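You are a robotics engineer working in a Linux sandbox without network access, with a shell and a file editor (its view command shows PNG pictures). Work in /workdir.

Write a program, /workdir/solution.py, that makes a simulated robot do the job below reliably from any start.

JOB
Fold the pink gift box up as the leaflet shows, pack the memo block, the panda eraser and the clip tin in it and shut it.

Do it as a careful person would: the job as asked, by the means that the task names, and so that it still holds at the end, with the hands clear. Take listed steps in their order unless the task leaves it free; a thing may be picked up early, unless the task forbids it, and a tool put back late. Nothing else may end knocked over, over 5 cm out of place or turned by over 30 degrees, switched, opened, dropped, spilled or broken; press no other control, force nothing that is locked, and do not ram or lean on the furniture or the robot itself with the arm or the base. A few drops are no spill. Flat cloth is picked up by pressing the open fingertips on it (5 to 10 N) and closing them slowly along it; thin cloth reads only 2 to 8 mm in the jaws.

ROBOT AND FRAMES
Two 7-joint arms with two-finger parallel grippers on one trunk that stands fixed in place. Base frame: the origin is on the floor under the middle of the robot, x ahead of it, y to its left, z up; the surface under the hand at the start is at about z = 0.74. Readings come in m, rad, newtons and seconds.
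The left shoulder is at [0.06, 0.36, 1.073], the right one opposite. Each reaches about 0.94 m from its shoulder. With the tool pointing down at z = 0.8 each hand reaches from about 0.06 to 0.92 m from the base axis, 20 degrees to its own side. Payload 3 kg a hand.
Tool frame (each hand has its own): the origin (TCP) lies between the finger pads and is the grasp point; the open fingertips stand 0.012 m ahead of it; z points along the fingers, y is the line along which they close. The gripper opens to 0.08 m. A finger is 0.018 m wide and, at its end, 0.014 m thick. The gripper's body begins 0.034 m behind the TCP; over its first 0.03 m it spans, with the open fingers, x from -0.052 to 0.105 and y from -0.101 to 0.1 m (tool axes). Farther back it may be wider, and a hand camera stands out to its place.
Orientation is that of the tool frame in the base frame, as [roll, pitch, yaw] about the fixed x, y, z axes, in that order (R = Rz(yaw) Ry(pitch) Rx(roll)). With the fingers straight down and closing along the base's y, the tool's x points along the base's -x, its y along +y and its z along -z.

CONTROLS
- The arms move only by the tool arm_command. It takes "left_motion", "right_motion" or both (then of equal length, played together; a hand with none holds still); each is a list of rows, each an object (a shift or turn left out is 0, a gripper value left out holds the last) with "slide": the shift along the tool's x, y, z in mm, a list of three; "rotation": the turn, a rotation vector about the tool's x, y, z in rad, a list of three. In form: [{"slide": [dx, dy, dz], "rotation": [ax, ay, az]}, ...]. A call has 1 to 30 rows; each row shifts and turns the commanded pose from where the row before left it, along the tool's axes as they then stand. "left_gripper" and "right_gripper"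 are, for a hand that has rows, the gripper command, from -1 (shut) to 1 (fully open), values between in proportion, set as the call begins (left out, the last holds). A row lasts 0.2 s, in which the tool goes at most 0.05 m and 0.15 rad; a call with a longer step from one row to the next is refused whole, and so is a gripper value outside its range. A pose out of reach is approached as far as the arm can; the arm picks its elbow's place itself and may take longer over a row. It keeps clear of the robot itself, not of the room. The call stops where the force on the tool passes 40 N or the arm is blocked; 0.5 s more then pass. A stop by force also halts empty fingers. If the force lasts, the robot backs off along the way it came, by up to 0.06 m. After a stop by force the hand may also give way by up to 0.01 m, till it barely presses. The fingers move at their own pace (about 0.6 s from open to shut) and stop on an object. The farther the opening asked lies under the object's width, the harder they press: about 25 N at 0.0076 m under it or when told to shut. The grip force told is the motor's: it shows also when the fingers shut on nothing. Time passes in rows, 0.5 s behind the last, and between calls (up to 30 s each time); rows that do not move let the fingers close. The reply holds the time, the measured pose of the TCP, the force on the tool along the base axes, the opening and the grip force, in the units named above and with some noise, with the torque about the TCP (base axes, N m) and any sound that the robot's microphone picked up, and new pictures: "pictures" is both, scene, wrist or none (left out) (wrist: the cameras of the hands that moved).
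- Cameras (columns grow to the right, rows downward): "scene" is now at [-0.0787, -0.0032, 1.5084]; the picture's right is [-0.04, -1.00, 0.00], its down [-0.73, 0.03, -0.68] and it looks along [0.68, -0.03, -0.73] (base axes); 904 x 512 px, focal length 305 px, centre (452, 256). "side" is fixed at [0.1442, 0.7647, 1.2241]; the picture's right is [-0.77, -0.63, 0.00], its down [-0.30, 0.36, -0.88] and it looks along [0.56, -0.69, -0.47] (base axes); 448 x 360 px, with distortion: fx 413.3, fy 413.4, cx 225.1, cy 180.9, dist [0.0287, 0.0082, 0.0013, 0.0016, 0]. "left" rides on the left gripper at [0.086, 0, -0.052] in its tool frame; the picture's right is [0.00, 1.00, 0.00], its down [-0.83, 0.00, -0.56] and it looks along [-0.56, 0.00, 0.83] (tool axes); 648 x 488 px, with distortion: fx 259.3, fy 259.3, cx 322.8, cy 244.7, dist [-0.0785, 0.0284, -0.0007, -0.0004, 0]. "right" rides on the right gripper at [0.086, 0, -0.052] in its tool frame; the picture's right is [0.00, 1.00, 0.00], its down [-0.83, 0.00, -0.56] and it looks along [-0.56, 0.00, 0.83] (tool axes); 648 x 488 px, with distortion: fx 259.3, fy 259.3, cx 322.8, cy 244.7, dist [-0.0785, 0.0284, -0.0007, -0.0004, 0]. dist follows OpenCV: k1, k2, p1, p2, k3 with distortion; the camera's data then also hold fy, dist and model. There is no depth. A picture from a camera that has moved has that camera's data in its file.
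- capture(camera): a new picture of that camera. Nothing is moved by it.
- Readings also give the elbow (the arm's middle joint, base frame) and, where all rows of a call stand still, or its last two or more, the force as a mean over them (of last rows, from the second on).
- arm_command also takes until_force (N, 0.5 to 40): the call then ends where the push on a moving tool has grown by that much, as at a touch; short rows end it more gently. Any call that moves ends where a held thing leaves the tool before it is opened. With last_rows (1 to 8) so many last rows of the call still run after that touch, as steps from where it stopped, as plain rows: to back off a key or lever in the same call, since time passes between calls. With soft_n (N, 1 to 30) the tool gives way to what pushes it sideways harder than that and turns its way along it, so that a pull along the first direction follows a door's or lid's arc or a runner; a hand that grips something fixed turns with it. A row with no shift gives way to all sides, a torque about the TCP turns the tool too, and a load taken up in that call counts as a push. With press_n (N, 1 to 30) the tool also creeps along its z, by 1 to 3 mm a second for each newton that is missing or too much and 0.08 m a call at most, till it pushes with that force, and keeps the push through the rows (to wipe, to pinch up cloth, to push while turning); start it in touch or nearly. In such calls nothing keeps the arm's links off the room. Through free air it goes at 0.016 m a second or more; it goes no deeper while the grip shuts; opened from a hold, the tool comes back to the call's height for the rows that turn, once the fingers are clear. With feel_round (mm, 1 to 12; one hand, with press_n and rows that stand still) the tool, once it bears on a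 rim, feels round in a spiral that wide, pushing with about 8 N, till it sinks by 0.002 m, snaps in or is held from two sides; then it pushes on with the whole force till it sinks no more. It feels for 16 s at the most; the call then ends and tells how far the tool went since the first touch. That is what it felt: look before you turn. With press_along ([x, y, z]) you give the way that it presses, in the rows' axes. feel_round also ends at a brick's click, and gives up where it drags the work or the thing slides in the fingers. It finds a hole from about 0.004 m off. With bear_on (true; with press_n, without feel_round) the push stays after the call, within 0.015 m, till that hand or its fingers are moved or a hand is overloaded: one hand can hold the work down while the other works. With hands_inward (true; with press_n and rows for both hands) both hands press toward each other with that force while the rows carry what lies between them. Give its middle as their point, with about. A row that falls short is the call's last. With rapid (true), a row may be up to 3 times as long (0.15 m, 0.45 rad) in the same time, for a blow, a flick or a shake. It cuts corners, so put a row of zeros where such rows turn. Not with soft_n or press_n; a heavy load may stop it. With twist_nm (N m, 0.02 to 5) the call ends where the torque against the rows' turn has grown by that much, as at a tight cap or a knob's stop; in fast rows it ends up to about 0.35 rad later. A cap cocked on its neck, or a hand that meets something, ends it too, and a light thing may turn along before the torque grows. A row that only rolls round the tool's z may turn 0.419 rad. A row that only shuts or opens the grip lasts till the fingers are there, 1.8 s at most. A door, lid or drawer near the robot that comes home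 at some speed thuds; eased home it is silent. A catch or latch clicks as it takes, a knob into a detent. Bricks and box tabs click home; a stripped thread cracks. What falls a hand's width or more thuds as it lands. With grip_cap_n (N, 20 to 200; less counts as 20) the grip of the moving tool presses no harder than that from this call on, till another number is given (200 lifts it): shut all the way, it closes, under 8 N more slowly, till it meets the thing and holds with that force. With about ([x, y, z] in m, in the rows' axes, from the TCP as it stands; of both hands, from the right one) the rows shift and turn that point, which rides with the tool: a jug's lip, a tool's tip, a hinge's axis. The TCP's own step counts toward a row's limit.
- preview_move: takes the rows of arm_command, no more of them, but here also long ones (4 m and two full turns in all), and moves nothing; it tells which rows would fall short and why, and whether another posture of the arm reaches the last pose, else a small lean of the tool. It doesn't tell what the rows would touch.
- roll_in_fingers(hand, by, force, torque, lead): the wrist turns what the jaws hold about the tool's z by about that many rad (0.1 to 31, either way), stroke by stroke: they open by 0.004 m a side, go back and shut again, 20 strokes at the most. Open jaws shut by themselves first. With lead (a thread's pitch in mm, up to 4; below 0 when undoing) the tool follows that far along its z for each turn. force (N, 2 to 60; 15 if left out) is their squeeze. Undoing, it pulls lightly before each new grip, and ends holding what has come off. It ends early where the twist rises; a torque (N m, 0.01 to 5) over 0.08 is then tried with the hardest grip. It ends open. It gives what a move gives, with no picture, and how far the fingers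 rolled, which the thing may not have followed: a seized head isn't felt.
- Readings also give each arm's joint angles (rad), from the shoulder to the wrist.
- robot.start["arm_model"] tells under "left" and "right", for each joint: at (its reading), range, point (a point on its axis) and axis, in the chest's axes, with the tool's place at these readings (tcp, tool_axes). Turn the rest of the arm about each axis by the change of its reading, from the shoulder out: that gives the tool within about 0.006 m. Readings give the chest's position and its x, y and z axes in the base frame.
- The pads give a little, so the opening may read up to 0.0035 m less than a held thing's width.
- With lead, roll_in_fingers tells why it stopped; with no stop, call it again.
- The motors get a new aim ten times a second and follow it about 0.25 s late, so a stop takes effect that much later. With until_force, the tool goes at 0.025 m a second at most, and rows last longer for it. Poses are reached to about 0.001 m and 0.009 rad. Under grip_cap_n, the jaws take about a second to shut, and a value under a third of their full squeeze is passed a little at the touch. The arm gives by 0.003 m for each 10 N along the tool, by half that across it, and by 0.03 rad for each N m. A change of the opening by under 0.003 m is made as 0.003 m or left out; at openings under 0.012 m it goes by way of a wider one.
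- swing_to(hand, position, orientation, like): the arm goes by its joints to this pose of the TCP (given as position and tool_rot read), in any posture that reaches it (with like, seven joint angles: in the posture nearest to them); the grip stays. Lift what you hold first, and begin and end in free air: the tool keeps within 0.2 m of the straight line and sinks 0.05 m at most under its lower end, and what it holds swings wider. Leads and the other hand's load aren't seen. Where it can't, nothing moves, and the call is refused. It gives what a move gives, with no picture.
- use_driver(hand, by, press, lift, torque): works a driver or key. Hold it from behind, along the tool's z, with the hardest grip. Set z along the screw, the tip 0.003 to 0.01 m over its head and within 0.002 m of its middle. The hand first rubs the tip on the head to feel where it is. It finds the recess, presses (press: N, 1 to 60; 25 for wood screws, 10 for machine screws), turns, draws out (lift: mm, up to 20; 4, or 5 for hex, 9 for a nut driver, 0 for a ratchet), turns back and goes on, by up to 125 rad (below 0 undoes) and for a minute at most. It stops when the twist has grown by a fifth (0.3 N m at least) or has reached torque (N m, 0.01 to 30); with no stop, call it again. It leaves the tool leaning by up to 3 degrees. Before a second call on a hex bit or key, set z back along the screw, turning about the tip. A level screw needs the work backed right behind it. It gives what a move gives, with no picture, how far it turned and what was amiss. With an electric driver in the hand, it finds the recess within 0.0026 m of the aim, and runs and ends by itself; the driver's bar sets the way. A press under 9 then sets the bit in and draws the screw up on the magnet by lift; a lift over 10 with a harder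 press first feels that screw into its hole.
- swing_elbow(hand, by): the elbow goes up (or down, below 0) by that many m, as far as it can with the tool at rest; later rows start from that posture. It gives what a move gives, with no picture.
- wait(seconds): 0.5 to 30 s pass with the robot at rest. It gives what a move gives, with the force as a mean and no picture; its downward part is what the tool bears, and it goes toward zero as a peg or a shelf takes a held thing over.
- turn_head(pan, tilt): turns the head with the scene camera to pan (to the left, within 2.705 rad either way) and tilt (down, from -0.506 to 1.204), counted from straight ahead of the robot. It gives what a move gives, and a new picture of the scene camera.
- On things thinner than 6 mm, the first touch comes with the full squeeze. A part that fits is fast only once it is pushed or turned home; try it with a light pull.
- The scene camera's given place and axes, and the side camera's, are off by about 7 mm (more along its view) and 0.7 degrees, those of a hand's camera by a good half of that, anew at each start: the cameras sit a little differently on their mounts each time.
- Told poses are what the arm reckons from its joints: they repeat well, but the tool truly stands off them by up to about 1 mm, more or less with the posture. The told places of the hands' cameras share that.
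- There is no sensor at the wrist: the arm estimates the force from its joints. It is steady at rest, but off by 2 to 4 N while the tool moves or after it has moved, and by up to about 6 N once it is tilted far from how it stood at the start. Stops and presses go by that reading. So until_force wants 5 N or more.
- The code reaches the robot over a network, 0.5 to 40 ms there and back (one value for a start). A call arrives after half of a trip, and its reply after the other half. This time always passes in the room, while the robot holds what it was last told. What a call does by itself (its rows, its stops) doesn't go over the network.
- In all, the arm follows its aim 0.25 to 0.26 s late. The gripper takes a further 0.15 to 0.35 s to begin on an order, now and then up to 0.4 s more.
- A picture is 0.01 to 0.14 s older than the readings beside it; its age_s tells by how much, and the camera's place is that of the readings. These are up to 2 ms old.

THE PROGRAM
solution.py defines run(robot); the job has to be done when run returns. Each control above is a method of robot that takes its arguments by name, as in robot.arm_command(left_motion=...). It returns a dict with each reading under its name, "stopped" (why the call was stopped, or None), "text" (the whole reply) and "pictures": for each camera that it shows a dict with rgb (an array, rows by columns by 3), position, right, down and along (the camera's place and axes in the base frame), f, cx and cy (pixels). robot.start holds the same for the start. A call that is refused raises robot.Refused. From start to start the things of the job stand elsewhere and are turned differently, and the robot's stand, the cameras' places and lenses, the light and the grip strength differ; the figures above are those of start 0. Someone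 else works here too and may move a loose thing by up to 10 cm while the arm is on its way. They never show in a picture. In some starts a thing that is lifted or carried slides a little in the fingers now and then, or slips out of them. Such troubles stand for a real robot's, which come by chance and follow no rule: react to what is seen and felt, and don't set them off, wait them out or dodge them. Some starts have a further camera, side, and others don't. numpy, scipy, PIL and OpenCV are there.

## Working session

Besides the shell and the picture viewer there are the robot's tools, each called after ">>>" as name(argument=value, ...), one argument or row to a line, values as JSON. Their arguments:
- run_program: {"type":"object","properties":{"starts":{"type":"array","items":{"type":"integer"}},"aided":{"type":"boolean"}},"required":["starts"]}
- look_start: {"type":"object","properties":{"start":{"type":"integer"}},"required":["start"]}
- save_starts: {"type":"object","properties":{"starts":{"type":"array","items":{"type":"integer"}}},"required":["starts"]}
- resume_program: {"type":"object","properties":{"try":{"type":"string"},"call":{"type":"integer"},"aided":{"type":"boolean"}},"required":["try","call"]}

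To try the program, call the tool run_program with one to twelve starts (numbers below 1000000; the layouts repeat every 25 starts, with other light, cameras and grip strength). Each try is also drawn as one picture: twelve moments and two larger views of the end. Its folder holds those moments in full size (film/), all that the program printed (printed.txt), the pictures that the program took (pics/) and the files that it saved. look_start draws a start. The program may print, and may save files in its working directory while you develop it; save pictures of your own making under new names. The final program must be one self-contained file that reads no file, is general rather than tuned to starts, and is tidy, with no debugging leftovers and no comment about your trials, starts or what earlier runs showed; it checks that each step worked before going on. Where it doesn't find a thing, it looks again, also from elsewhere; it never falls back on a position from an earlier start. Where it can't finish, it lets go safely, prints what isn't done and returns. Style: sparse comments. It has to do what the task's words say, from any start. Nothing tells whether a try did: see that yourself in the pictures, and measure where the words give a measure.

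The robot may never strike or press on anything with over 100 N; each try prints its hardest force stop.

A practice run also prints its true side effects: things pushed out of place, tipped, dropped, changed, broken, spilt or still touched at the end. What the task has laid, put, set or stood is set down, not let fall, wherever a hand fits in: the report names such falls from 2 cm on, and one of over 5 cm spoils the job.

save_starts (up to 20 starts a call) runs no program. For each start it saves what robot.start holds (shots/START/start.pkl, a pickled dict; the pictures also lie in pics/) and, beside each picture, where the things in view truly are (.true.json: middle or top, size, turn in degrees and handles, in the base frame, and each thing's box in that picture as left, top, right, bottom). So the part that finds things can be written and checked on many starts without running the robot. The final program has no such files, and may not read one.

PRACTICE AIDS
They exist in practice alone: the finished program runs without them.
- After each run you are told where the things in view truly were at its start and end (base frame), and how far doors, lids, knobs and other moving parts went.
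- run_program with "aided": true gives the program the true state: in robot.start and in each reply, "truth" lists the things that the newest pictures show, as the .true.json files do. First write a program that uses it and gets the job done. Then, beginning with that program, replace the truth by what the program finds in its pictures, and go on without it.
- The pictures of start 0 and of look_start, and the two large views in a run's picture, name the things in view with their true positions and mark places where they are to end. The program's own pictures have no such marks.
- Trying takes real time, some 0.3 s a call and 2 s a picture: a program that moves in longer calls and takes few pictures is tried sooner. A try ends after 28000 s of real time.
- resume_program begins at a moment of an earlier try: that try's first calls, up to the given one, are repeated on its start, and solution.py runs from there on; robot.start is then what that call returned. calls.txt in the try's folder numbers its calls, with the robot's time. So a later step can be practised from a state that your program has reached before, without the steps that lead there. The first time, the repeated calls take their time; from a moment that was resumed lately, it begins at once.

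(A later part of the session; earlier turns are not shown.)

```bash
cd /workdir; cmp solution.py old/final_087.py && echo "solution = tested file"; python3 - <<'E'
from PIL import Image, ImageDraw
import glob
S=[31046,52068,641076,73087,8528,95210,160330,27457,380584,4964,59772,710850]
im=Image.new('RGB',(1600,900))
for i,s in enumerate(S):
    f=sorted(glob.glob(f'runs/087_start{s}/pics/*_[lr]*.png'))[-1]
    t=Image.open(f).convert('RGB').resize((400,300)); ImageDraw.Draw(t).text((5,5),str(s),fill=(255,255,0)); im.paste(t,((i%4)*400,(i//4)*300))
im.save('/tmp/ends087.png')
F=sorted(glob.glob('runs/087_start4964/pics/*_right.png'))[-16:]
im=Image.new('RGB',(1600,1200))
for i,f in enumerate(F):
    t=Image.open(f).convert('RGB').resize((400,300)); ImageDraw.Draw(t).text((5,5),f[-13:],fill=(255,255,0)); im.paste(t,((i%4)*400,(i//4)*300))
im.save('/tmp/f4964.png')
for s in S:
    c=open(f'runs/087_start{s}/calls.txt').read().split('\n')
    print(s,'swing_to',[l.split()[0] for l in c if 'swing_to' in l], 'pictures',''.join(f.split('_')[-1][0] for f in sorted(glob.glob(f'runs/087_start{s}/pics/*.png'))[-22:]))
E
```

```text
solution = tested file
31046 swing_to ['268', '300', '349', '411'] pictures rllrrlrrrlrrrlrrrrrlrl
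52068 swing_to ['244'] pictures rrlrrlrrrlrrrlrrrrrlrl
641076 swing_to ['234', '266', '306', '368'] pictures rrlrrrlrrrlrrlrrrrrlrl
73087 swing_to ['91', '263', '295', '335', '397', '419'] pictures lllrrlrrrlrrrlrrrrrlrl
8528 swing_to ['93', '308'] pictures lllrrlrrrlrrrlrrrrrlrl
95210 swing_to ['258', '366'] pictures lrrlrrrlrrlrrrlrrrrlrl
160330 swing_to ['237'] pictures rrlrrlrrrlrrrlrrrrrlrl
27457 swing_to ['256', '337', '504'] pictures llllrrlrrrlrrrlrrrrlrl
380584 swing_to ['49', '89', '246', '278', '319', '393', '500'] pictures rllrrlrrrlrrrlrrrrrlrl
4964 swing_to [] pictures llllllllrrrrrrrrrrrrrr
59772 swing_to ['336'] pictures llllrrlrrrlrrrlrrrrlrl
710850 swing_to ['238'] pictures lrrlrrrlrrlrrrlrrrrlrl
```

View /tmp/ends087.png

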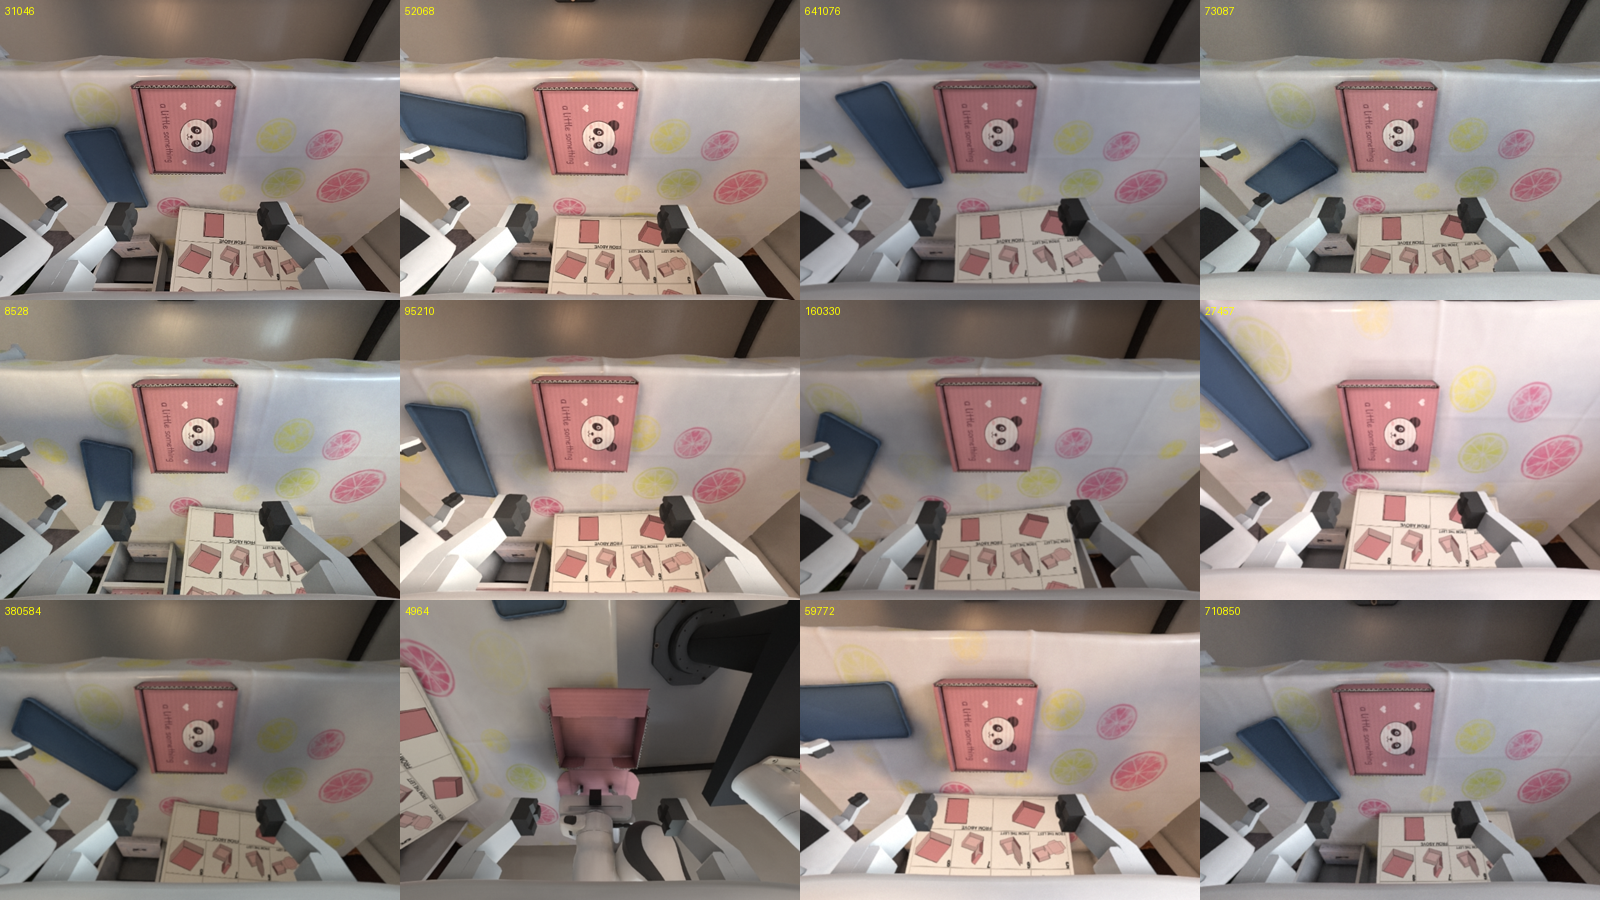

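View /tmp/f4964.png

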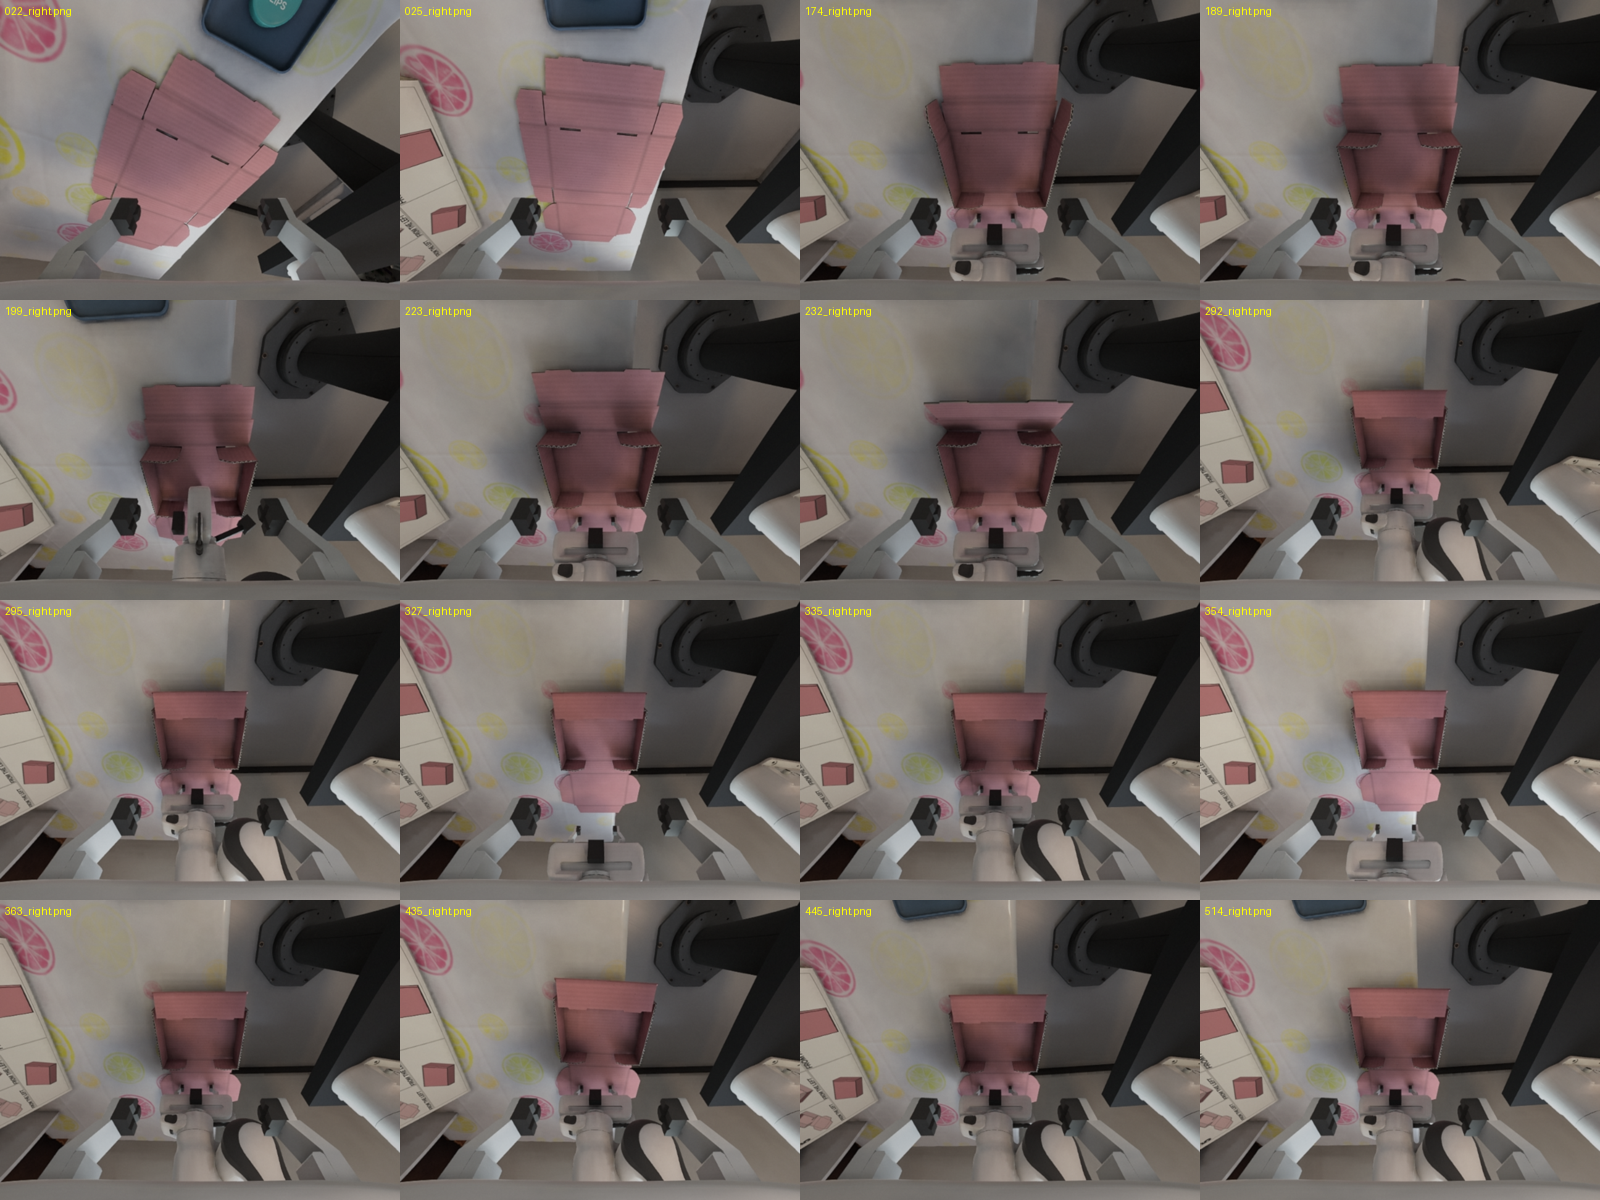

